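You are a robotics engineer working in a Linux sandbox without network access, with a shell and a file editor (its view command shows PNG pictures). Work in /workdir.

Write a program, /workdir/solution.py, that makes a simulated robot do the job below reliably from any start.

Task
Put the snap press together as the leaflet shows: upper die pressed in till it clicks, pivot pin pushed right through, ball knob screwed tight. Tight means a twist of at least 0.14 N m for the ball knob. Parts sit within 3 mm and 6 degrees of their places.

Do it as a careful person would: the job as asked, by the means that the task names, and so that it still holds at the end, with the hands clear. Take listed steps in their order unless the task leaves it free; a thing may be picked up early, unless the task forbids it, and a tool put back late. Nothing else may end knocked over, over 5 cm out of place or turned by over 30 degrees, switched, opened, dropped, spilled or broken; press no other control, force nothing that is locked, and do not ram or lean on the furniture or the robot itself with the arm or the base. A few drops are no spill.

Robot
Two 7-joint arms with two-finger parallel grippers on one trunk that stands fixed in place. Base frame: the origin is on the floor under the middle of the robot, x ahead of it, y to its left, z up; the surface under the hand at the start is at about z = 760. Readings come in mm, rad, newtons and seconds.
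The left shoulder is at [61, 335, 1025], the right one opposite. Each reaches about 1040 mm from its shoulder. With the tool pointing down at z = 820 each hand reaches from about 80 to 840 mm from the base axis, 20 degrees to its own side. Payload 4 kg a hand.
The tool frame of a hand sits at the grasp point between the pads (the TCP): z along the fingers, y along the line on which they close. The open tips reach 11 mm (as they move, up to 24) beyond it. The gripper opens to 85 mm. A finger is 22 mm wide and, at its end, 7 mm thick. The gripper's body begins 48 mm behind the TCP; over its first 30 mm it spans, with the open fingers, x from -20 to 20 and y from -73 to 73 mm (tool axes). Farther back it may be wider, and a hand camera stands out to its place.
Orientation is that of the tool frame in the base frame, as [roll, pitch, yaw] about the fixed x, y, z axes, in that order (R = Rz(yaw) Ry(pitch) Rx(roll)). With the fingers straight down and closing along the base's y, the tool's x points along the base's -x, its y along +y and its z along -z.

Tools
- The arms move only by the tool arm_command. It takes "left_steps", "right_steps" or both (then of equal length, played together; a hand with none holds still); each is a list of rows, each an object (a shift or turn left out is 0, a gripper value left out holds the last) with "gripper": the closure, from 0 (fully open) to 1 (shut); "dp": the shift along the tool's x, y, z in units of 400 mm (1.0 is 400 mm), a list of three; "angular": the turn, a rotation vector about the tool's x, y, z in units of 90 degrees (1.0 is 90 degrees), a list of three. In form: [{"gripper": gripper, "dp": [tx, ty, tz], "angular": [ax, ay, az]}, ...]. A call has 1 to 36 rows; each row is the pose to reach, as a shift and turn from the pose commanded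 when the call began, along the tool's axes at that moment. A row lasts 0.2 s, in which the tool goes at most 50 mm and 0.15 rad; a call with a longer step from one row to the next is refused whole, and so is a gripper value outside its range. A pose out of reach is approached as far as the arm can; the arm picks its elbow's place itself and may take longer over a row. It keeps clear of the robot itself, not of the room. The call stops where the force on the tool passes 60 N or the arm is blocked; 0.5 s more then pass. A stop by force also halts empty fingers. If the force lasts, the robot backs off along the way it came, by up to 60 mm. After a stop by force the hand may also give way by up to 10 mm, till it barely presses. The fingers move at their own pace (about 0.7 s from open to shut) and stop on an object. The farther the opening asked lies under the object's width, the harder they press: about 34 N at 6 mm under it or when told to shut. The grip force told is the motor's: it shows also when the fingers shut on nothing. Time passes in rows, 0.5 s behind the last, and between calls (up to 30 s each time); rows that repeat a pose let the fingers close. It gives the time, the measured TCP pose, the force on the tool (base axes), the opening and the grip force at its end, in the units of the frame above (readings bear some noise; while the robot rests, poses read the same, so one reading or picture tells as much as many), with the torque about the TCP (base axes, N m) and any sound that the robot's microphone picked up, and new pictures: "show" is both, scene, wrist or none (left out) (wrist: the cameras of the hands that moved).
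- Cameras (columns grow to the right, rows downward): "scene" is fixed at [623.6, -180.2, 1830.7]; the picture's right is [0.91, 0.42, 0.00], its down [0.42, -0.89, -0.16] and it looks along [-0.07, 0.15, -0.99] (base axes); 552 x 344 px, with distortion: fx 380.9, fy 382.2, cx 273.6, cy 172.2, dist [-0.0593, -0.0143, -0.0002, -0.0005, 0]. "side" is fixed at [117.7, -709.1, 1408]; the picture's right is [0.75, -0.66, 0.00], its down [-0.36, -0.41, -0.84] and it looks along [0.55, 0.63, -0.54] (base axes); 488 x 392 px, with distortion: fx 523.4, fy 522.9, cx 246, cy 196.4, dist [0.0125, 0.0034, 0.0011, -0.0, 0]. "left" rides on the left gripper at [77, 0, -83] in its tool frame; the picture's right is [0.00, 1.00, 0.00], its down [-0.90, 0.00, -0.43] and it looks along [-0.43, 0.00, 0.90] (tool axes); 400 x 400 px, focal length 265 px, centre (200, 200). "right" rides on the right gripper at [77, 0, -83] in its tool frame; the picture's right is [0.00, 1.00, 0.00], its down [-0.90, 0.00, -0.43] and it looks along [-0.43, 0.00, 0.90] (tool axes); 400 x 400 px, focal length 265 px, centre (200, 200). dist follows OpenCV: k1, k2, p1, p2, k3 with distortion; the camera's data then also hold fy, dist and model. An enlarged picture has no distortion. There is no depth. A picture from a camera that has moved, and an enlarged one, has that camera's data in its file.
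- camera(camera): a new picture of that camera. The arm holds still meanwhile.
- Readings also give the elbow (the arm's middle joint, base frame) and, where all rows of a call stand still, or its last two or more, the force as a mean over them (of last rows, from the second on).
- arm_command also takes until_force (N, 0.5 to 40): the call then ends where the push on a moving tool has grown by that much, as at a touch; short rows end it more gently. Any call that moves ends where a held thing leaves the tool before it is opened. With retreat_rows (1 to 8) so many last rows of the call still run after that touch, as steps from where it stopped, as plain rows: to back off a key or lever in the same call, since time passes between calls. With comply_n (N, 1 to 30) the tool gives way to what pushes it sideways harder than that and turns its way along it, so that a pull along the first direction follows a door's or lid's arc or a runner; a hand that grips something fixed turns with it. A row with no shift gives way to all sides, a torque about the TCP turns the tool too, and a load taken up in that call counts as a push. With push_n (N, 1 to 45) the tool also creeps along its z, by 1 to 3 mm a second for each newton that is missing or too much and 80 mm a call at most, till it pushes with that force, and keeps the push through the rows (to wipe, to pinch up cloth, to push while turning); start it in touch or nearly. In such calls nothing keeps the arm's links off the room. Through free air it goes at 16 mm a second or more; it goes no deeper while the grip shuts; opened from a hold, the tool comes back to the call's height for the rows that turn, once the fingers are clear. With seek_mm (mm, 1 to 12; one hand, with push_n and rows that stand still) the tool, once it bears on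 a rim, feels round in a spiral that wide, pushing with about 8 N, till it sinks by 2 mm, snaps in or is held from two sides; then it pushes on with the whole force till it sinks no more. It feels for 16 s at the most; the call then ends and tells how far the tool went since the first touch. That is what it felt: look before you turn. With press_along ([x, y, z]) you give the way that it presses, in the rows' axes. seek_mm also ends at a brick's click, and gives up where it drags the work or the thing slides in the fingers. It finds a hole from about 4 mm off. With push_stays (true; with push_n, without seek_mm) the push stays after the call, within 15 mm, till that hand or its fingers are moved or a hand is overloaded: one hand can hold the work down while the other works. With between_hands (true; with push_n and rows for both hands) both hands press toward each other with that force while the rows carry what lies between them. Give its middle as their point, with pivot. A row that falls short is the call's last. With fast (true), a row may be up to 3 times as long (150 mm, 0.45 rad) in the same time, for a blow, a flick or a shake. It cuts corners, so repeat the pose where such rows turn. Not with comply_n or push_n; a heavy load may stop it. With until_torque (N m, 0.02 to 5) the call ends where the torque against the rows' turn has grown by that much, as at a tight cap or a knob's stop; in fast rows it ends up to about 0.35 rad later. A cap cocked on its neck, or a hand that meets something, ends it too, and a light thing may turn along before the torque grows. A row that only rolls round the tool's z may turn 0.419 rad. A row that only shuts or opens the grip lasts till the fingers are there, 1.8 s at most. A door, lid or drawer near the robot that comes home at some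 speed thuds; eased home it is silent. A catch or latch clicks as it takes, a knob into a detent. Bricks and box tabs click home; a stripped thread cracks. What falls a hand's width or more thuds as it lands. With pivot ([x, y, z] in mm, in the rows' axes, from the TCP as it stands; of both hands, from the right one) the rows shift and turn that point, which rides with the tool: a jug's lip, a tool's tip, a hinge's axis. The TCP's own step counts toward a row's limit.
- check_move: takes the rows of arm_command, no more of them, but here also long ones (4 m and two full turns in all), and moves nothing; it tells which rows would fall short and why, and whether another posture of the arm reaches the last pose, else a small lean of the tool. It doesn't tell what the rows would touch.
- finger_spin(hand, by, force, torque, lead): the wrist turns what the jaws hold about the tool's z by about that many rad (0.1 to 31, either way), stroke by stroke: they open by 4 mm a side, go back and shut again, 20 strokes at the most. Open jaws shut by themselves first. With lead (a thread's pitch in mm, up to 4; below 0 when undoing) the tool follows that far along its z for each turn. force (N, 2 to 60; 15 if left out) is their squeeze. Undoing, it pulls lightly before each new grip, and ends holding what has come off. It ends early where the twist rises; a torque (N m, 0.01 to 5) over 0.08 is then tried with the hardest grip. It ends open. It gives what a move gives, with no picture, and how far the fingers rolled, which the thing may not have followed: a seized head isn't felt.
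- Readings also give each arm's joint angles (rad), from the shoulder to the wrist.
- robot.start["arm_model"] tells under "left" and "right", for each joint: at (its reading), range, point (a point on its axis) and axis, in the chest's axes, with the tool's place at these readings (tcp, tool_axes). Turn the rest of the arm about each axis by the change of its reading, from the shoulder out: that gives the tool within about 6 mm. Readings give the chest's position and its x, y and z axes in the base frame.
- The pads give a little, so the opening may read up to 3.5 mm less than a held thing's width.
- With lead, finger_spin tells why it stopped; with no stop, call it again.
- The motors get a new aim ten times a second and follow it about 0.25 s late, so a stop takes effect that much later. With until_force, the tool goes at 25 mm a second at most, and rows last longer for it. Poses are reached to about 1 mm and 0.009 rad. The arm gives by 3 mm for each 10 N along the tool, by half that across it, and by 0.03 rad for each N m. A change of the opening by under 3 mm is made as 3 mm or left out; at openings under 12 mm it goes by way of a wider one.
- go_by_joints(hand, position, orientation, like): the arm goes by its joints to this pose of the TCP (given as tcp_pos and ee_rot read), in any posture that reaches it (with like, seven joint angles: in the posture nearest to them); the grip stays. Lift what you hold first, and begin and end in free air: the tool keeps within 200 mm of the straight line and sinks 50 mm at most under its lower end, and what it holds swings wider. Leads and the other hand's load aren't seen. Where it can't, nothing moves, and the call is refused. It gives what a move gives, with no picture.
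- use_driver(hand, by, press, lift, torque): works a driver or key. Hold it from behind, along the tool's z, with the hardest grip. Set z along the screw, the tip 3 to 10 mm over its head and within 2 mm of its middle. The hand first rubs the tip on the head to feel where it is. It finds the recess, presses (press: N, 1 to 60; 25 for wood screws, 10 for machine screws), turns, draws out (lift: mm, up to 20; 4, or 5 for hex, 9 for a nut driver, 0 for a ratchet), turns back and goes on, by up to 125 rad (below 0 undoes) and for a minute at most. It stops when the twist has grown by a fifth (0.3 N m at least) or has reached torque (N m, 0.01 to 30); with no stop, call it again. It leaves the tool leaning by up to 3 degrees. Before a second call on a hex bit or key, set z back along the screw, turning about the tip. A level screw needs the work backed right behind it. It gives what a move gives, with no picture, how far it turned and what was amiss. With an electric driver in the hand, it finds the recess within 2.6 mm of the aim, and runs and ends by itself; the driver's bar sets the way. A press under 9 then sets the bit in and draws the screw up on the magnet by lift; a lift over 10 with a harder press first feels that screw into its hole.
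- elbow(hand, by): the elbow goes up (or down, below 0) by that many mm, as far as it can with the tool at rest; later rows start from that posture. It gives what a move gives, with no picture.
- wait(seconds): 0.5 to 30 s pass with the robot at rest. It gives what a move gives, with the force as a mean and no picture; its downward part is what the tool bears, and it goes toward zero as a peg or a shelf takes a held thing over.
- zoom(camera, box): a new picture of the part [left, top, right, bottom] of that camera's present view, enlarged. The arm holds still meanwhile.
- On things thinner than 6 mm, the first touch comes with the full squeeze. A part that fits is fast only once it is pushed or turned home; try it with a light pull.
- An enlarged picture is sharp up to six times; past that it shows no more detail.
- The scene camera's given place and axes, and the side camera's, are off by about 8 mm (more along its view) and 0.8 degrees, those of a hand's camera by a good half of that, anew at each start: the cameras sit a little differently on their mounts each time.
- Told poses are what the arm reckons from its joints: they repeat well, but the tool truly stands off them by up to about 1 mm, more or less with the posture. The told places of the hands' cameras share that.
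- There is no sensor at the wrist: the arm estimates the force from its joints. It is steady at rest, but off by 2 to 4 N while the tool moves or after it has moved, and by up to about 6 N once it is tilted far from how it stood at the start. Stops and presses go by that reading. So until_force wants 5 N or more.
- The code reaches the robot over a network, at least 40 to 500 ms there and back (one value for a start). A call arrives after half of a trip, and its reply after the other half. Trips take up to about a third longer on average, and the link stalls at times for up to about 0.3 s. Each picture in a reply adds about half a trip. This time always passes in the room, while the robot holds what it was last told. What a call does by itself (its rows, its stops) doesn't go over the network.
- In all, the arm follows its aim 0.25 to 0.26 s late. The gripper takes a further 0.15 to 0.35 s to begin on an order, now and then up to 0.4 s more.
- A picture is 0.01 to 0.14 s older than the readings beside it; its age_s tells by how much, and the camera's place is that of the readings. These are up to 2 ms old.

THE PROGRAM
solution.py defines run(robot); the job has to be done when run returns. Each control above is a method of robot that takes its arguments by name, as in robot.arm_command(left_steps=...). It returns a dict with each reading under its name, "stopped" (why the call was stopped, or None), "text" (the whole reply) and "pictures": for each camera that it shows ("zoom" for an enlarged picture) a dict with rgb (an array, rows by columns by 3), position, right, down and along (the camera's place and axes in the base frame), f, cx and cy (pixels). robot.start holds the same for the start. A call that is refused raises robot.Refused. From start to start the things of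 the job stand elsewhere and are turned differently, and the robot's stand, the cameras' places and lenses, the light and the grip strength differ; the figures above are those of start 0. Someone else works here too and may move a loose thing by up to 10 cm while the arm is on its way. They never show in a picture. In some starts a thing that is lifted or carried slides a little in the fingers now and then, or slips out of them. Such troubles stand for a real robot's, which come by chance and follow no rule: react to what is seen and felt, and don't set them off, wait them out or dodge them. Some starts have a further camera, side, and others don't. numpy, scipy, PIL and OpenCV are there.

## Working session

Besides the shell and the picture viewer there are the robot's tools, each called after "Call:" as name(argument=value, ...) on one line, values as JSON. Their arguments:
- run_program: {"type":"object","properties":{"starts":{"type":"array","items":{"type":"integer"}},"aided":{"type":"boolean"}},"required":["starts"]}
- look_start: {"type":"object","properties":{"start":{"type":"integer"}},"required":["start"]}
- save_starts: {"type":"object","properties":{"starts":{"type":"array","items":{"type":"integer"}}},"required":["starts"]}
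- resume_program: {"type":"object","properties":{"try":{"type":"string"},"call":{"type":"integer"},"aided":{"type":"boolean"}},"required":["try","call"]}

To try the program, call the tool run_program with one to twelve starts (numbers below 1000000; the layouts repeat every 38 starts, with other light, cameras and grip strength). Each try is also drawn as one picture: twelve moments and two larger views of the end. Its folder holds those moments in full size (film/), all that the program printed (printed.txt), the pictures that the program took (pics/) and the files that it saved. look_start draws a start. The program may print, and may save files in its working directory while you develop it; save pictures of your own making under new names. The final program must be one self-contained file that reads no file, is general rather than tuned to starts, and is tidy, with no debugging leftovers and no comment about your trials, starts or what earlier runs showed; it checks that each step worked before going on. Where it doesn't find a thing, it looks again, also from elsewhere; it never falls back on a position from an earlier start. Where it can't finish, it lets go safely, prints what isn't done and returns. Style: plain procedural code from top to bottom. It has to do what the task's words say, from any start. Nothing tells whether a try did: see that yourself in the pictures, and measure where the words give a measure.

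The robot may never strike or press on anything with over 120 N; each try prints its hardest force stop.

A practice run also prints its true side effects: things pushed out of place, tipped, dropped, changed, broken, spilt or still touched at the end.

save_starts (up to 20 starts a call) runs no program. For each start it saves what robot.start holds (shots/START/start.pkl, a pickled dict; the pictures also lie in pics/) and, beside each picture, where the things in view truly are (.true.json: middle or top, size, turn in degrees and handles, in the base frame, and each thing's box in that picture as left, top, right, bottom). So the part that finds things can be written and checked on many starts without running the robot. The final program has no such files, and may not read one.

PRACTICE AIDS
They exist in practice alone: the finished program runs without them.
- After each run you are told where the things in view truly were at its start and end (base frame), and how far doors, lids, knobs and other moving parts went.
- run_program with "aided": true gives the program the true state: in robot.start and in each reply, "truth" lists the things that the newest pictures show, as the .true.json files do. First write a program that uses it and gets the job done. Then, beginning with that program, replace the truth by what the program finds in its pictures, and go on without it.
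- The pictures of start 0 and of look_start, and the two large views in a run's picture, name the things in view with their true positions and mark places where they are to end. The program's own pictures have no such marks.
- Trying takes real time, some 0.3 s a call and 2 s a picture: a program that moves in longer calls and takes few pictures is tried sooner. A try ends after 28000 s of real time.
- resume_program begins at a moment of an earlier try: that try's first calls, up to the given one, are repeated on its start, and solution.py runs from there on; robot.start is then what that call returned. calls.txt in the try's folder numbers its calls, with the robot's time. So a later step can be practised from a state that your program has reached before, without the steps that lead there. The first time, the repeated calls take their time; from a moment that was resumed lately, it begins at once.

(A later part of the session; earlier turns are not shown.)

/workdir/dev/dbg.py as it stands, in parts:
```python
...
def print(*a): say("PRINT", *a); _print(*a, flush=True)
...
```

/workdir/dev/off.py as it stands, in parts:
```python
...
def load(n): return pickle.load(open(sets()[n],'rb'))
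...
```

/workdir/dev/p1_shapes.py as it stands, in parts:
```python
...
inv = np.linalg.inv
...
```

```bash
cd /workdir/dev; cat p3a_take.py dbg.py; cat ed.py
```

```text
# ---------------------------------------------------------------- taking pictures

WORK_AREA = grid(np.arange(300, 851, 50), np.arange(-400, 401, 50), TABLE)


def told_pose(picture):
    pose = shift(*picture["position"])
    pose[:3, :3] = Rotation.from_matrix(np.array([picture[key] for key in ("right", "down", "along")]).T).as_matrix()
    return pose


def whole_robot():
    centres, radii = zip(*(body_balls(hand, posture(hand), hand_balls(opening(hand))) for hand in HANDS))
    return np.c_[np.concatenate(centres, 1)[0], np.concatenate(radii)]


def enlarged(camera, box):
    picture = call("zoom", camera=camera, box=[float(edge) for edge in box])["pictures"]["zoom"]
    return {"camera": camera, "told": told_pose(picture), "f": picture["f"], "rgb": picture["rgb"],
            "centre": np.array([picture["cx"], picture["cy"]]), "robot": whole_robot(), "nudge": np.eye(4)}


def eye_of(view):
    return view["told"] @ eyes[view["camera"]] @ view["nudge"]


def pixels(view, points):
    local = placed(inv(eye_of(view)), points)
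    return view["centre"] - 0.5 + view["f"] * local[..., :2] / np.maximum(local[..., 2:], 1)


def shoot(hand, points, margin):
    """A picture by the hand's camera that just takes in these points."""
    local = placed(inv(tool(hand) @ CAMERA @ eyes[hand]), points)
    spots = 200 + 265 * local[:, :2] / np.maximum(local[:, 2:], 1)
    half = np.clip(np.ptp(spots, axis=0).max() / 2 + 265 * margin / max(local[:, 2].mean(), 1), 34, 200)
    middle = np.clip((spots.min(0) + spots.max(0)) / 2, half, 400 - half)
    return enlarged(hand, np.r_[middle - half, middle + half])


def ball_shade(eye, points, balls):
    """How far the line from the eye to each point stays off each ball."""
    rays, centres = points - eye, balls[:, :3] - eye
    lengths = norm(rays, axis=-1, keepdims=True)
    along = rays / lengths @ centres.T
    nearest = np.clip(along, 0, lengths)
    return np.sqrt(np.maximum((centres ** 2).sum(1) - 2 * nearest * along + nearest ** 2, 0)) - balls[:, 3]


def solid_shade(eye, points, piece, skip):
    """Whether a solid hides each point from the eye, not counting the last skip mm."""
    rays = unit(eye - points)
    room, closing = piece["reach"] - 0.15 - points @ piece["normals"].T, rays @ piece["normals"].T
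    crossing = room / np.where(abs(closing) < 1e-9, 1e-9, closing)
    enter = np.where(closing <= -1e-9, crossing, skip).max(1)
    leave = np.where(closing > -1e-9, crossing, norm(eye - points, axis=1, keepdims=True)).min(1)
    return leave > enter


def hidden(eye, points, poses, skip, own=None):
    """Whether any solid but their own hides each of the points from the eye."""
    pieces = [(pose, piece) for name, pose in poses.items() for piece in SHAPES[name]["solids"] if piece is not own]
    balls = np.array([np.r_[(pose @ piece["middle"])[:3], piece["radius"]] for pose, piece in pieces]).reshape(-1, 4)
    shaded = np.zeros(len(points), bool)
    for (pose, piece), near in zip(pieces, (ball_shade(eye, points, balls) < 0).T):
        near = near & ~shaded
        if near.any():
            shaded[near] = solid_shade(placed(inv(pose), [eye])[0], placed(inv(pose), points[near]), piece, skip)
    return shaded


def park(hand):
    """Take the hand out of the other's way and out of the scene camera's view."""
    eye = told_pose(link["pictures"]["scene"])[:3, 3]
    spots = np.array([shift(x, SIDE[hand] * y, z) @ turn("z", angle) @ DOWN
                      for x, y, z in ((340, 480, 1100), (220, 600, 1050), (330, 650, 1020)) for angle in range(0, 360, 60)])
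    angles = best_postures(hand, spots[:, None], scene(), robot_balls(hand))[0]
    centres, radii = body_balls(hand, angles, tool_balls(hand))
    shade = [np.mean(ball_shade(eye, WORK_AREA, np.c_[balls, radii]).min(1) < 10) for balls in centres]
    if norm(spots[:, :3, 3] - tool(hand)[:3, 3], axis=1).min() > 20:
        go_to_best(hand, spots, 30 * np.array(shade))
    arms[hand].setdefault("parked", posture(hand))


def overview(zoom=3):
    """The scene camera's picture of the work area, put together from enlarged ones."""
    whole = call("camera", camera="scene")["pictures"]["scene"]
    height, width = whole["rgb"].shape[:2]
    size = (width * zoom, height * zoom)
    view = {"camera": "scene", "told": told_pose(whole), "f": whole["f"] * zoom, "robot": whole_robot(),
            "centre": np.array([whole["cx"], whole["cy"]]) * zoom, "nudge": np.eye(4)}

    def lens(f, centre):
        return np.array([[f, 0, centre[0] - 0.5], [0, f, centre[1] - 0.5], [0, 0, 1]])

    wide = lens(whole["f"], (whole["cx"], whole["cy"]))
    wide[1, 1] = whole.get("fy", whole["f"])
    maps = cv2.initUndistortRectifyMap(wide, np.array(whole.get("dist", np.zeros(5))), None,
                                       lens(view["f"], view["centre"]), size, cv2.CV_32FC1)
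    rgb = cv2.remap(whole["rgb"], *maps, cv2.INTER_CUBIC).astype(np.float32)
    tiles = np.floor(pixels(view, WORK_AREA) / (width, height)).astype(int)
    for column, row in itertools.product(range(zoom), repeat=2):
        if (tiles == (column, row)).all(1).sum() > 2:
            part = enlarged("scene", np.array([column * width, row * height, (column + 1) * width, (row + 1) * height]) / zoom)
            warp = lens(view["f"], view["centre"]) @ (inv(view["told"]) @ part["told"])[:3, :3] @ inv(lens(part["f"], part["centre"]))
            sharp = cv2.warpPerspective(part["rgb"], warp, size, borderMode=cv2.BORDER_REPLICATE).astype(np.float32)
            inside = cv2.warpPerspective(np.ones((height, width), np.uint8), warp, size, flags=cv2.INTER_NEAREST) > 0
            rgb[inside] = sharp[inside] * np.median((rgb[inside] + 1) / (sharp[inside] + 1), axis=0)
    view["rgb"] = rgb.clip(0, 255).astype(np.uint8)
    return view


def go_and_look(hand, points, distances, slopes=(35, 50, 65, 80), unlike=(), prefer=None):
    """Bring the hand's camera where it sees these points, from another side than the views in unlike."""
    points = np.asarray(points, float)
    middle = points.mean(0)
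    cameras = np.array([shift(*middle) @ turn("z", side) @ turn("y", 90 + slope) @ turn("z", roll - 90) @ shift(z=-distance)
                        for side in range(0, 360, 20) for slope in slopes for distance in distances
                        for roll in (0, 90, 180, 270)])
    poses = cameras @ inv(CAMERA)
    poses = poses[all_postures(hand, poses)[3]]
    other = OTHER[hand]
    centres, radii = body_balls(other, posture(other), hand_balls(opening(other)))
    spots, index = np.unique((poses @ CAMERA)[:, :3, 3].round(1), axis=0, return_inverse=True)
    extra = np.zeros(len(spots))
    for k, eye in enumerate(spots):
        extra[k] = 6 * np.mean(hidden(eye, points, scene(), 25) | (ball_shade(eye, points, np.c_[centres[0], radii]).min(1) < 0))
        for view in unlike:
            apart = degrees_between(unit(middle - eye), unit(middle - eye_of(view)[:3, 3]))
            extra[k] += 4 * max(0, 1 - min(apart, 180 - apart) / 55)
        if prefer is not None:
            extra[k] += prefer(unit(middle - eye))
    return len(poses) > 0 and go_to_best(hand, poses, extra[index.ravel()])


# ---- development harness
import pickle, time, base64
np.set_printoptions(precision=2, suppress=True, linewidth=200)
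NAMES = {"snap press frame": "frame", "lower die": "lower die", "return spring": "spring", "square ram": "ram", "press lever": "lever",
         "pivot pin": "pin", "upper die": "upper die", "ball knob": "knob", "die rack": "rack", "pin cradle": "cradle", "lever rest": "rest"}
TRUTH, T0, N, DEPTH, SHOT = {}, time.time(), [0], [0], [0]
LOG = open("log.txt", "w")
def say(*a): _print("[%d %ds]" % (N[0], time.time() - T0) + " " * DEPTH[0], *a, flush=True, file=LOG)
_print = print
def print(*a): say("PRINT", *a); _print(*a, flush=True)
def wrap(name, after=None, before=None, nest=False):
    f = globals()[name]
    def g(*a, **k):
        memo = before(*a, **k) if before else None
        DEPTH[0] += nest
        try: r = f(*a, **k)
        finally: DEPTH[0] -= nest
        if after: after(r, memo, *a, **k)
        return r
    globals()[name] = g
def rel(P): 
    Q = inv(things["frame"]) @ P; return "%s r%s" % (Q[:3, 3], np.degrees(rotation_of(Q)).round(1))
def dev(name, P):
    Q = inv(before_seat(name, 0)) @ P; z = before_seat(name, 0)[:3, :3].T @ P[:3, 2]
    return "d%s tilt%s yaw %.1f" % (Q[:3, 3], np.degrees(z[:2]).round(1), heading(Q))
def picture(tag, views, poses, names):
    ims = []
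    for view in views:
        k = 600 / max(view["rgb"].shape[:2]); im = cv2.resize((255 * (view["rgb"] / 255.) ** 0.75).astype(np.uint8), None, fx=k, fy=k, interpolation=cv2.INTER_CUBIC)
        for name in names:
            if name not in poses: continue
            P, W = outline(name, poses, view)
            if len(P) == 0: continue
            s, nr, sz = across(view, P, W); ok = edge_gaps(view, s, nr)[0] < 1 + 0.4 / sz
            for p, o in zip((s + 0.5) * k - 0.5, ok): cv2.circle(im, (int(round(p[0])), int(round(p[1]))), 1, (0, 255, 255) if o else (255, 0, 255), -1)
        ims.append(cv2.copyMakeBorder(im, 0, 600 - im.shape[0], 0, 0, cv2.BORDER_CONSTANT))
    SHOT[0] += 1; f = "v%02d_%s" % (SHOT[0], tag.replace(" ", ""))
    cv2.imwrite(f + ".jpg", np.hstack(ims)[..., ::-1])
    pickle.dump(dict(views=[{k: v for k, v in w.items() if k not in ("edges", "colours", "top")} for w in views], poses=poses, eyes=dict(eyes), things=dict(things), fitted=dict(fitted),
                     tools={h: tool(h) for h in HANDS}, held=dict(held), truth=dict(TRUTH)), open(f + ".pkl", "wb"))
    return f
class Spy:
    def __init__(s, robot): s.r = robot; s.start = robot.start; s.Refused = robot.Refused
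    def __getattr__(s, control):
        def f(**k):
            try: r = getattr(s.r, control)(**k)
            except s.r.Refused as e:
                say("REFUSED", control, str(e)[:150]); raise
            N[0] += 1; link["t"] = r.get("time_s", 0)
            for th in r.get("truth") or []: TRUTH[NAMES.get(th["name"], th["name"])] = th
            if r["stopped"] and "as much as was asked" not in r["stopped"]: say("STOPPED", control, r["stopped"][:150])
            for l in r["text"].split("\n"):
                if l.startswith("heard") or "out of reach" in l: say("TEXT", l[:150])
            return r
        return f
def truth(name):
    t = TRUTH.get(name); return "" if not t else "truth %s y%s t%s" % (t["centre"], t["yaw"], t["tilt"])
def _state(name): pickle.dump(dict(things=things, fitted=fitted, held=held, eyes=eyes, arms=arms, places=link["places"], first=link["first view"], scene={k: v for k, v in link["pictures"]["scene"].items() if k != "rgb"}), open("state_%d.pkl" % N[0], "wb")); say("=====", name)
def _ease(r, m, hand, goal, step, limit=8):
    if link.get("verbose") or r > 1.5: say("ease", hand[0], "went %.1f short %.2f" % (m - r, r), "F", things["frame"][:3, :3].T @ force(hand))
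def _measure(r, m, name, expected, axes, spread, views):
    poses = {**scene(), name: expected if r is None else r}
    f = picture("m_" + name, views, poses, ["frame", name] + ["lever"] * (name in ("knob", "pin")))
    say(f, "None" if r is None else "moved %s %s" % ((inv(axes) @ r @ inv(expected) @ axes)[:3, 3], np.degrees(rotation_of(inv(axes) @ r @ inv(expected) @ axes)).round(1)),
        "sup", np.array([support(name, poses, v)[0] for v in views]), np.array([support("frame", poses, v)[0] for v in views]), "frame moved", (inv(m) @ things["frame"])[:2, 3].round(1),
        ("lever %s %s" % (dev("lever", poses["lever"]), np.array([support("lever", poses, v)[0] for v in views]))) if name in ("knob", "pin") and "lever" in fitted else "")
def _recognise(r, m, name, views, middle, reach, known, guesses=()):
    if views[-1]["camera"] != "scene" and name != "frame" and (len(views) > 1 or r[1] < 0.5):
        f = picture("r_" + name, views, {**known, **({name: r[0]} if r[1] else {})}, [name])
        say(f, None if not r[1] else "%s z%s sup %.2f" % (middle_of(name, r[0]).round(1), r[0][:3, 2], r[1]), truth(name))
def _survey(r, m, view, names):
    say(picture("survey", [view], scene(), list(scene())), " ".join("%s%s" % (n[:3], middle_of(n, things[n]).round().astype(int)) if n in things else n + ":NONE" for n in names))
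def _plan(r, m, name, pose, onward, relay):
    if r and np.isfinite(relay): c, h, g, p, q = r[0]; say("plan", h, g["zone"], "slope %d" % np.degrees(np.arcsin(-p[2][2, 2])), "cost %.1f" % c, len(r))
wrap("put_in", before=_state, nest=True)
wrap("ease", _ease, lambda hand, goal, *a, **k: short_of(hand, goal))
wrap("measure", _measure, lambda *a: things["frame"])
wrap("recognise", _recognise)
wrap("recognise_fallen", _recognise)
wrap("survey_all", lambda r, m, view, names: _survey(r, m, view, list(scene())))
wrap("novelties", lambda r, m, view: _survey(r, m, view, list(scene())))
wrap("plan_fetch", _plan)
wrap("calibrate", lambda r, m, views: say("calibrated", r[:3, 3], "%.1f" % heading(r), np.array([support("frame", {"frame": r}, v)[0] for v in views]), truth("frame"), views[0]["camera"], np.r_[eyes[views[0]["camera"]][:3, 3], np.degrees(rotation_of(eyes[views[0]["camera"]]))]))
wrap("close_on", lambda r, m, hand, name, width: name in fitted or say("grip", hand, name, m, "->", opening(hand), force(hand)), lambda hand, *a: opening(hand))
wrap("check", lambda r, m, name, *a, **k: say("check", name, "%.2f" % r, dev(name, things["frame"] @ fitted[name]), truth(name)))
wrap("press", lambda r, m, hand, way, n, *a, **k: say("press", hand[0], n, "z %.1f" % (tool(hand)[2, 3] - (aim(hand, 0)[2, 3] if hand in held else 0)), np.array([force(h)[2] for h in HANDS])))
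wrap("tighten", before=lambda: _state("tighten"), nest=True)
wrap("straighten", before=lambda: _state("straighten"), nest=True)
wrap("recover", before=lambda s: _state("recover"), nest=True)
wrap("put_down", before=lambda hand, *a: say("put_down", hand))
wrap("hand_over", before=lambda hand, give, *a: say("hand_over", hand, give[:3, 3].round()))
wrap("frame_tipped", lambda r, m, hand: r and say("frame_tipped", standing_out(hand)))
wrap("seat_lever", lambda r, m, hand, name: say("seat_lever", r, dev(name, tool(hand) @ held[hand][1])))
wrap("seat_ram", lambda r, m, hand, name: say("seat_ram", r, dev(name, tool(hand) @ held[hand][1])))
wrap("centre_knob", lambda r, m: say("centre_knob", r[0], r[2]["zone"]))
wrap("last_look", lambda r, m, hand, name: say("last_look", hand, name, (r - scene()[name])[:3, 3]))
wrap("stroke", lambda r, m, hand, start, grip, degrees, squeeze: say("stroke %d/%.1f twist %.2f" % (degrees, squeeze, r), link["heard"][-20:]) if r > 0.1 or link.get("verbose") else None)
wrap("hold_down", lambda r, m, hand, spots, n, o: say("hold_down", hand, n, r, force(hand), "slope %d" % np.degrees(np.arcsin(-tool(hand)[2, 2]))))
wrap("novelties", lambda r, m, view: say("novelties", [p[:2].round() for p in r]))
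def _examine(r, m, name, guess): say("examine", name, middle_of(name, guess).round(), r)
wrap("examine", _examine)
wrap("travel", lambda r, m, hand, *a: r or say("travel failed", hand))
_run = run
def run(robot):
    robot = Spy(robot)
    if "STATE" in globals():
        S = pickle.loads(base64.b64decode(STATE)); N[0] = CALL
        def wake(robot):
            link.update(robot.start, robot=robot, heard="", doubt=0, places=S["places"][:, :2], pictures={"scene": S["scene"]}); link["verbose"] = 1; link["first view"] = S.get("first")
            for k in ("things", "fitted", "held", "eyes", "arms"): globals()[k].update(S[k])
            call("wait", seconds=0.5)
        globals().update(wake=wake, get_bearings=lambda: None)
    _run(robot)
def sub(f,a,b):
    f='/workdir/dev/'+f; s=open(f).read(); assert s.count(a)==1,(f,a,s.count(a)); open(f,'w').write(s.replace(a,b))
def between(f,a,b,new):
    f='/workdir/dev/'+f; s=open(f).read(); i=s.index(a); j=s.index(b,i) if b else len(s); open(f,'w').write(s[:i]+new+s[j:])
```

```bash
cd /workdir/runs; ls -d 039* ; for r in 039*; do echo "== $r"; sed -n '/===== tighten/,$p' $r/log.txt | grep -E "check|centre_knob|stroke|=====" | cut -c1-110 | awk '{ $1=""; $2=""; print }' | sed 's/truth.*//' | tr '\n' '|' | sed 's/stroke //g; s/twist //g; s/\/4.5//g; s/snap//g; s/heard[^|]*//g' | cut -c1-1100; echo; done
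```

```text
039_start117
039_start77
039_start78
039_start80
039_start81
039_start82
039_start84
039_start87
039_start93
039_start94
== 039_start117

== 039_start77

== 039_start78
  ===== tighten|  check pin 0.38 d[ 0.41 -0.69 0.38] tilt[-0.2 -0.5] yaw -0.1 |  centre_knob right 75|  35 0.17 ard: |  35 0.32 ard: |  20 0.33 ard: |  35 0.24 ard: |  20 0.40 ard: |  20 0.21 ard: |  check knob 0.22 d[ 0.03 -0.09 0.22] tilt[-0.2 0.9] yaw 1.0 |  ===== straighten|  centre_knob right 75|  check knob 0.50 d[-0.84 0.25 0.5 ] tilt[-0.3 0.7] yaw -0.6 |  check pin 7.51 d[-0.35 -1.39 7.51] tilt[-0.4 -1.8] yaw -0.1 |  check pin 0.06 d[-0.28 -0.54 0.06] tilt[ 0.3 -0.4] yaw -0.0 |

== 039_start80
  ===== tighten|  check pin 0.57 d[ 0.49 -1.15 0.57] tilt[ 0.5 -0.6] yaw -0.0 |  centre_knob right 75|  90 0.24 |  90 0.26 |  90 0.26 |  35 0.15 |  35 0.67 |  20 0.51 |  20 0.12 |  35 0.49 |  20 0.28 |  20 0.16 |  35 0.38 |  20 0.21 |  20 0.28 |  check knob 0.36 d[ 0.29 -0.41 0.36] tilt[0.3 0.4] yaw 0.3 |  ===== straighten|  check pin 1.38 d[ 0.28 -1.13 1.38] tilt[-0.1 -0.5] yaw -0.1 |  check pin 0.10 d[ 0.06 -1.06 0.1 ] tilt[-0. -0.4] yaw 0.1 |

== 039_start81
  ===== tighten|  check pin 0.56 d[ 0.49 -0.71 0.56] tilt[ 0.1 -0.9] yaw -0.0 |  centre_knob right 60|  90 0.13 |  35 0.37 |  20 0.38 |  20 0.28 |  check knob 0.46 d[ 0.11 -0.71 0.46] tilt[-0.4 1.3] yaw 1.6 |  ===== straighten|  centre_knob right 60|  check knob 0.28 d[ 0.11 -0.67 0.28] tilt[-0.2 0.6] yaw 0.2 |  check pin 12.03 d[-0.5 -1.29 12.03] tilt[-0.7 -1.6] yaw -0.1 |  check pin 0.09 d[ 0.27 -0.59 0.09] tilt[ 0.1 -0.7] yaw -0.0 |

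== 039_start82
  ===== tighten|  check pin 0.04 d[ 0.17 -1. 0.04] tilt[ 0.1 -0.7] yaw -0.2 |  centre_knob right 75|  90 0.12 |  90 0.13 |  35 0.26 |  20 0.26 |  20 0.20 |  35 0.30 |  20 0.15 |  35 0.20 |  35 0.23 |  20 0.21 |  20 0.25 |  check knob 0.48 d[0.29 0.09 0.48] tilt[ 0.5 -0.2] yaw 0.7 |  ===== straighten|  check pin 2.10 d[ 0.23 -1.03 2.1 ] tilt[-0.5 -1. ] yaw -0.3 |  check pin 0.06 d[-0.15 -0.99 0.06] tilt[-0. -0.3] yaw -0.0 |

== 039_start84
  ===== tighten|  check pin 0.79 d[ 0.09 -1.18 0.79] tilt[-0.5 -0.7] yaw -0.1 |  centre_knob left 75|  90 0.15 |  35 0.14 |  35 0.11 |  35 0.29 |  20 0.16 |  35 0.39 |  20 0.30 |  20 0.31 |  check knob 0.50 d[-0.52 -0.15 0.5 ] tilt[ 0. -0.9] yaw 0.3 |  ===== straighten|  check pin 2.54 d[-0.42 -1.14 2.54] tilt[-0.1 -0.3] yaw -0.0 |  check pin -0.16 d[-0.03 -0.87 -0.16] tilt[ 0. -0.6] yaw -0.0 |

== 039_start87
  ===== tighten|  check pin 1.12 d[-0.76 -0.95 1.12] tilt[-0.1 -1. ] yaw -0.0 |  centre_knob right 90|  90 0.22 |  35 0.33 |  20 0.29 |  20 0.32 |  check knob 0.54 d[-0.43 -0.23 0.54] tilt[-0.1 1.5] yaw 0.6 |  ===== straighten|  centre_knob right 90|  check knob 0.53 d[-0.17 -0.15 0.53] tilt[-0.2 1.7] yaw -0.3 |  check pin 4.39 d[-0.46 -1.12 4.39] tilt[-0.2 -1.7] yaw -0.0 |  check pin 0.13 d[-0.25 -0.58 0.13] tilt[-0.1 -0.2] yaw 0.0 |

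== 039_start93
  ===== tighten|  check pin 0.52 d[ 0.84 -0.79 0.52] tilt[ 0.3 -0.4] yaw -0.0 |  centre_knob right 90|  35 0.42 |  20 0.25 |  20 0.27 |  check knob 0.68 d[ 0.25 -0.4 0.68] tilt[-0. 1.3] yaw 1.2 |  ===== straighten|  check pin 0.89 d[-0.03 -0.84 0.89] tilt[-0.2 -0.9] yaw -0.0 |

== 039_start94
  ===== tighten|  check pin 0.72 d[ 0.76 -1.13 0.72] tilt[ 0.9 -0.7] yaw -0.1 |  centre_knob left 90|  90 0.11 |  90 0.14 |  35 0.14 |  35 0.24 |  20 0.34 |  20 0.42 |  check knob -0.37 d[ 1.08 0.07 -0.37] tilt[ 0.8 -1.2] yaw -0.1 |  ===== straighten|  check pin 0.73 d[ 0.88 -1.35 0.73] tilt[ 0.6 -0.8] yaw -0.2 |
```

```bash
cd /workdir/dev; cat feas.py; cat x10.py | head -40; ls ../shots | tr '\n' ' '
```

```text
import sys,json,glob,pickle,time,numpy as np
sys.path.insert(0,'/workdir/dev'); import off
g=off.build('p1_shapes.py','p2_arm.py','p3a_take.py','p3b_see.py','p4_plan.py','x0.py'); G=type('G',(),g)
shift,turn=g['shift'],g['turn']
V=off.load(40)
def setup(n):
    T={}
    for f in glob.glob(f'/workdir/shots/{n}/**/*.true.json',recursive=True):
        d=json.load(open(f))
        for t in (d if isinstance(d,list) else d.get('things',[])): T[t['name']]=t
    s=pickle.load(open(f'/workdir/shots/{n}/start.pkl','rb'))
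    g['link'].update(V['link'],left_opening=30,right_opening=30,doubt=0)
    for h in ('left','right'):
        g['arms'][h]=g['load_arm'](V['arm_model'][h],np.array(V['chest'])); g['arms'][h]['parked']=g['posture'](h)
    th=g['things']; th.clear(); g['fitted'].clear(); g['held'].clear()
    for k,t in T.items():
        if k in g['NAMES']: th[g['NAMES'][k]]=g['true_pose'](t)
        if k=='lever rest': th['rest']=shift(*t['centre'][:2],760)@turn('z',t['yaw'])
        if 'leaflet' in k: th['leaflet']=shift(*t['centre'][:2],760)@turn('z',t['yaw'])
        if k=='press lever' and t['tilt']>60: th['lever']=shift(*t['centre'][:2],0)@turn('z',t['yaw'])@g['laid']('lever',turn('x',90))
        if k=='press lever' and 0<t['tilt']<60: th['lever']=g['raised'](th['lever'],8)
    if 'ram' not in th: return False
    y=T['square ram']['yaw']
    th['rack']=shift(*(th['ram'][:2,3]+th['knob'][:2,3])/2,760)@turn('z',y)
    if 'leaflet' not in th: th['leaflet']=shift(*th['ram'][:2,3],760)@turn('z',y)@shift(80,230,0)
    th['cradle']=shift(*th['pin'][:2,3],760)@turn('z',g['heading'](th['pin']@g['FLAT']))@shift(x=21)
    g['link']['places']=np.array([g['middle_of'](k,th[k])[:2] for k in th if k!='leaflet'])
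    return True
def desc(name,grip): 
    p=grip['pose']; return '%s/%d%s'%(grip['zone'],round(np.degrees(np.arcsin(-p[2,2]))),'f' if p[2,0]<-0.01 else '')
def way(h,a,b):
    t=time.time(); w=g['find_way'](h,a,b,g['scene']())
    if w is None: return '[NOWAY]'
    stops=[s for x,y in zip(w,w[1:]) for s in g['short_swings'](h,x,y)]
    P=g['forward'](g['arms'][h],stops)[0]@g['held'][h][1]
    return '[%d/%d h%d %.0fs]'%(len(w)-1,len(stops),np.median(P[:,2,3])-760,time.time()-t)
if __name__=='__main__':
  inv=np.linalg.inv
  for n in map(int,sys.argv[1:]):
    if not setup(n): continue
    out=[]; t0=time.time()
    for name in g['SEATS']:
        on=g['onward_costs'](name); relay=min(c.min() for c in on.values())+g['RELAY']; d=name[:3]+':'; g['held'].clear()
        for _ in range(6):
            if not g['held']:
                plans=g['plan_fetch'](name,g['things'][name],on,relay)
                if not plans: d+='NONE(seat %s)'%[round(float(on[h].min()),1) for h in on]; break
                c,h,grip,path,q=plans[0]; pose=inv(g['things'].pop(name))@path[2]; d+='%s %s %.1f'%(h[0],desc(name,grip),c)
                g['held'][h]=(name,inv(pose),grip['width']); g['link'][h+'_opening']=grip['width']; q=g['exact_postures'](h,path[-1],q[None])[0]
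            c,path,q2=g['plan_seat'](h,name,g['present_grip'](h))
            m=g['plan_meeting'](h,on,min(c,relay))
            if m:
                d+=way(h,q,m[1]); z=g['middle_of'](name,m[0]@g['held'][h][1])[2]-760
                g['held'].clear(); h=g['OTHER'][h]; grip,pose,q=m[2:]; d+=' >%s %s z%d'%(h[0],desc(name,grip),z); g['held'][h]=(name,inv(pose),grip['width']); g['link'][h+'_opening']=grip['width']
                q=g['exact_postures'](h,m[0]@inv(inv(m[0])@m[0])@np.eye(4) if 0 else g['forward'](g['arms'][h],q)[0][0]@shift(z=55),q[None])[0]
            elif c<relay: d+=way(h,q,q2)+' seat %.1f'%c; break
            else:
                c,path,q2=g['plan_rest'](h,on); g['things'][name]=path[1]@g['held'][h][1]; g['held'].clear(); relay+=3*g['RELAY']; d+=' RELAY%s %.0f '%(path[1][:2,3].round(),c)
        else: d+=' FAIL'
        out.append(d); g['held'].clear(); g['link'].update(left_opening=30,right_opening=30)
        g['things'].pop(name,None); g['fitted'][name]=g['SEATS'][name]
    c,p,q,h=min(((*g['plan_strokes'](h,k),h) for h in ('left','right') for k in g['GRIPS']['knob']),key=lambda x:x[0]); p=p[1]; out.append('scr:%s %d %.1f'%(h[0],round(np.degrees(np.arcsin(-p[2,2]))),c))
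    spot=g['before_seat']('pin',5)@shift(z=12); out.append('poke %s'%[round(float(g['plan_touch'](h,[spot],g['robot_balls'](h))[0]),1) for h in ('left','right')])
    print(n,' | '.join(out),'%.0fs'%(time.time()-t0),flush=True)


class Done(Exception): pass
def set_in(hand, name):
    link["verbose"] = 0
    line_up(hand, name)
    def tipxy():
        P = inv(before_seat(name, 47.8)) @ tool(hand) @ held[hand][1]; return P[:3, 3]
    def F(f0): return things["frame"][:3, :3].T @ (force(hand) - f0)
    def start(x, y):
        settle(hand, aim(hand, 49, shift(x, y)), 1); f0 = force(hand)
        glide(hand, aim(hand, 44.5, shift(x, y)), 1, until_force=8); say("start", x, y, tipxy(), F(f0)); return f0
    settle(hand, aim(hand, 86), 0.6)
    ease(hand, aim(hand, 49), 3)
    pts = [(0, .6), (.8, 0), (-.6, .4), (.6, .6), (0, 0)]
    for x, y in pts[:4]:
        f0 = start(x, y); P = []
        for a, b in ((2.8, 0), (-2.8, 0), (0, 2.8), (0, -2.8)):
            glide(hand, aim(hand, 46.0, shift(x + a, y + b)), 1); P.append(tipxy()); say("  side", a, b, tipxy(), F(f0))
        c = (P[0][0] + P[1][0]) / 2, (P[2][1] + P[3][1]) / 2
        say("  centre", np.array(c))
        for k in range(5):
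            settle(hand, aim(hand, 46.3, shift(*c)), 0.5); a = tipxy()
            glide(hand, aim(hand, 41, shift(*c)), 1, until_force=8); say("  probe", a, tipxy(), F(f0))
            if tipxy()[2] < -4.5: break
    for mm, n in ((2, 8), (3, 8)):
      for x, y in pts[:4]:
        f0 = start(x, y)
        r = call("arm_command", **{hand + "_steps": [row(LEVEL)] * 2}, push_n=n, seek_mm=mm, press_along=list(np.array((0, 0, -1.)) @ tool(hand)[:3, :3]))
        say("  seek", mm, tipxy(), F(f0), str(r["stopped"])[:70])
        if tipxy()[2] < -4.5:
            ease(hand, aim(hand, 37), 1, 10); say("  on", tipxy(), F(f0))
    settle(hand, aim(hand, 49), 0.5); settle(hand, aim(hand, 86), 0.6)
    line_up(hand, name)
    raise Done
_r2 = run
def run(robot):
    try: _r2(robot)
    except Done: pass
0 1 10 11 12 13 14 15 16 17 18 19 2 3 4 5 6 7 8 9 
```

```bash
cd /workdir/runs; cat > /tmp/q.py <<'E'
import glob,pickle,re,numpy as np
np.set_printoptions(precision=2,suppress=True)
for r in sorted(glob.glob('03[6-9]*')):
    try: L=open(r+'/log.txt').read()
    except: continue
    if '===== tighten' not in L: continue
    L=L[L.index('===== tighten'):]
    m=re.search(r'centre_knob (\w+) (\d+)[\s\S]*?(v\d+_m_knob).*?lever d(\[.*?\]) tilt(\[.*?\]) yaw (\S+)',L)
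    if not m: continue
    try: S=pickle.load(open(f'{r}/{m[3]}.pkl','rb'))
    except Exception as e: continue
    F=S['things']['frame']; T=np.linalg.inv(F)@S['tools'][m[1]]
    K=np.linalg.inv(F)@S['poses']['knob']
    a=np.degrees(np.arctan2(T[1,1],T[0,1]))%180
    print(r,m[1],m[2],'closing dir %.0f'%a,'knob y %.1f'%K[1,3],'lever',m[4],m[6], re.findall(r'check pin (\S+)',L))
E
python3 /tmp/q.py
```

```text
039_start78 right 75 closing dir 173 knob y 4.6 lever [-1.37  0.04 -0.21] -1.4 ['0.38', '7.51', '0.06']
039_start80 right 75 closing dir 174 knob y 0.4 lever [-0.47  1.08 -0.1 ] 0.1 ['0.57', '1.38', '0.10']
039_start81 right 60 closing dir 90 knob y 5.3 lever [-0.22  0.71 -0.02] -1.7 ['0.56', '12.03', '0.09']
039_start82 right 75 closing dir 99 knob y -0.1 lever [-0.41 -0.12 -0.02] 0.0 ['0.04', '2.10', '0.06']
039_start84 left 75 closing dir 176 knob y -1.3 lever [-0.44 -0.4  -0.14] 0.2 ['0.79', '2.54', '-0.16']
039_start87 right 90 closing dir 6 knob y 1.7 lever [-0.51 -0.21 -0.09] -0.7 ['1.12', '4.39', '0.13']
039_start93 right 90 closing dir 1 knob y 1.6 lever [ 0.27 -0.1  -0.12] -0.6 ['0.52', '0.89']
039_start94 left 90 closing dir 82 knob y 1.4 lever [-2.43  0.18 -0.13] -0.3 ['0.72', '0.73']
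```

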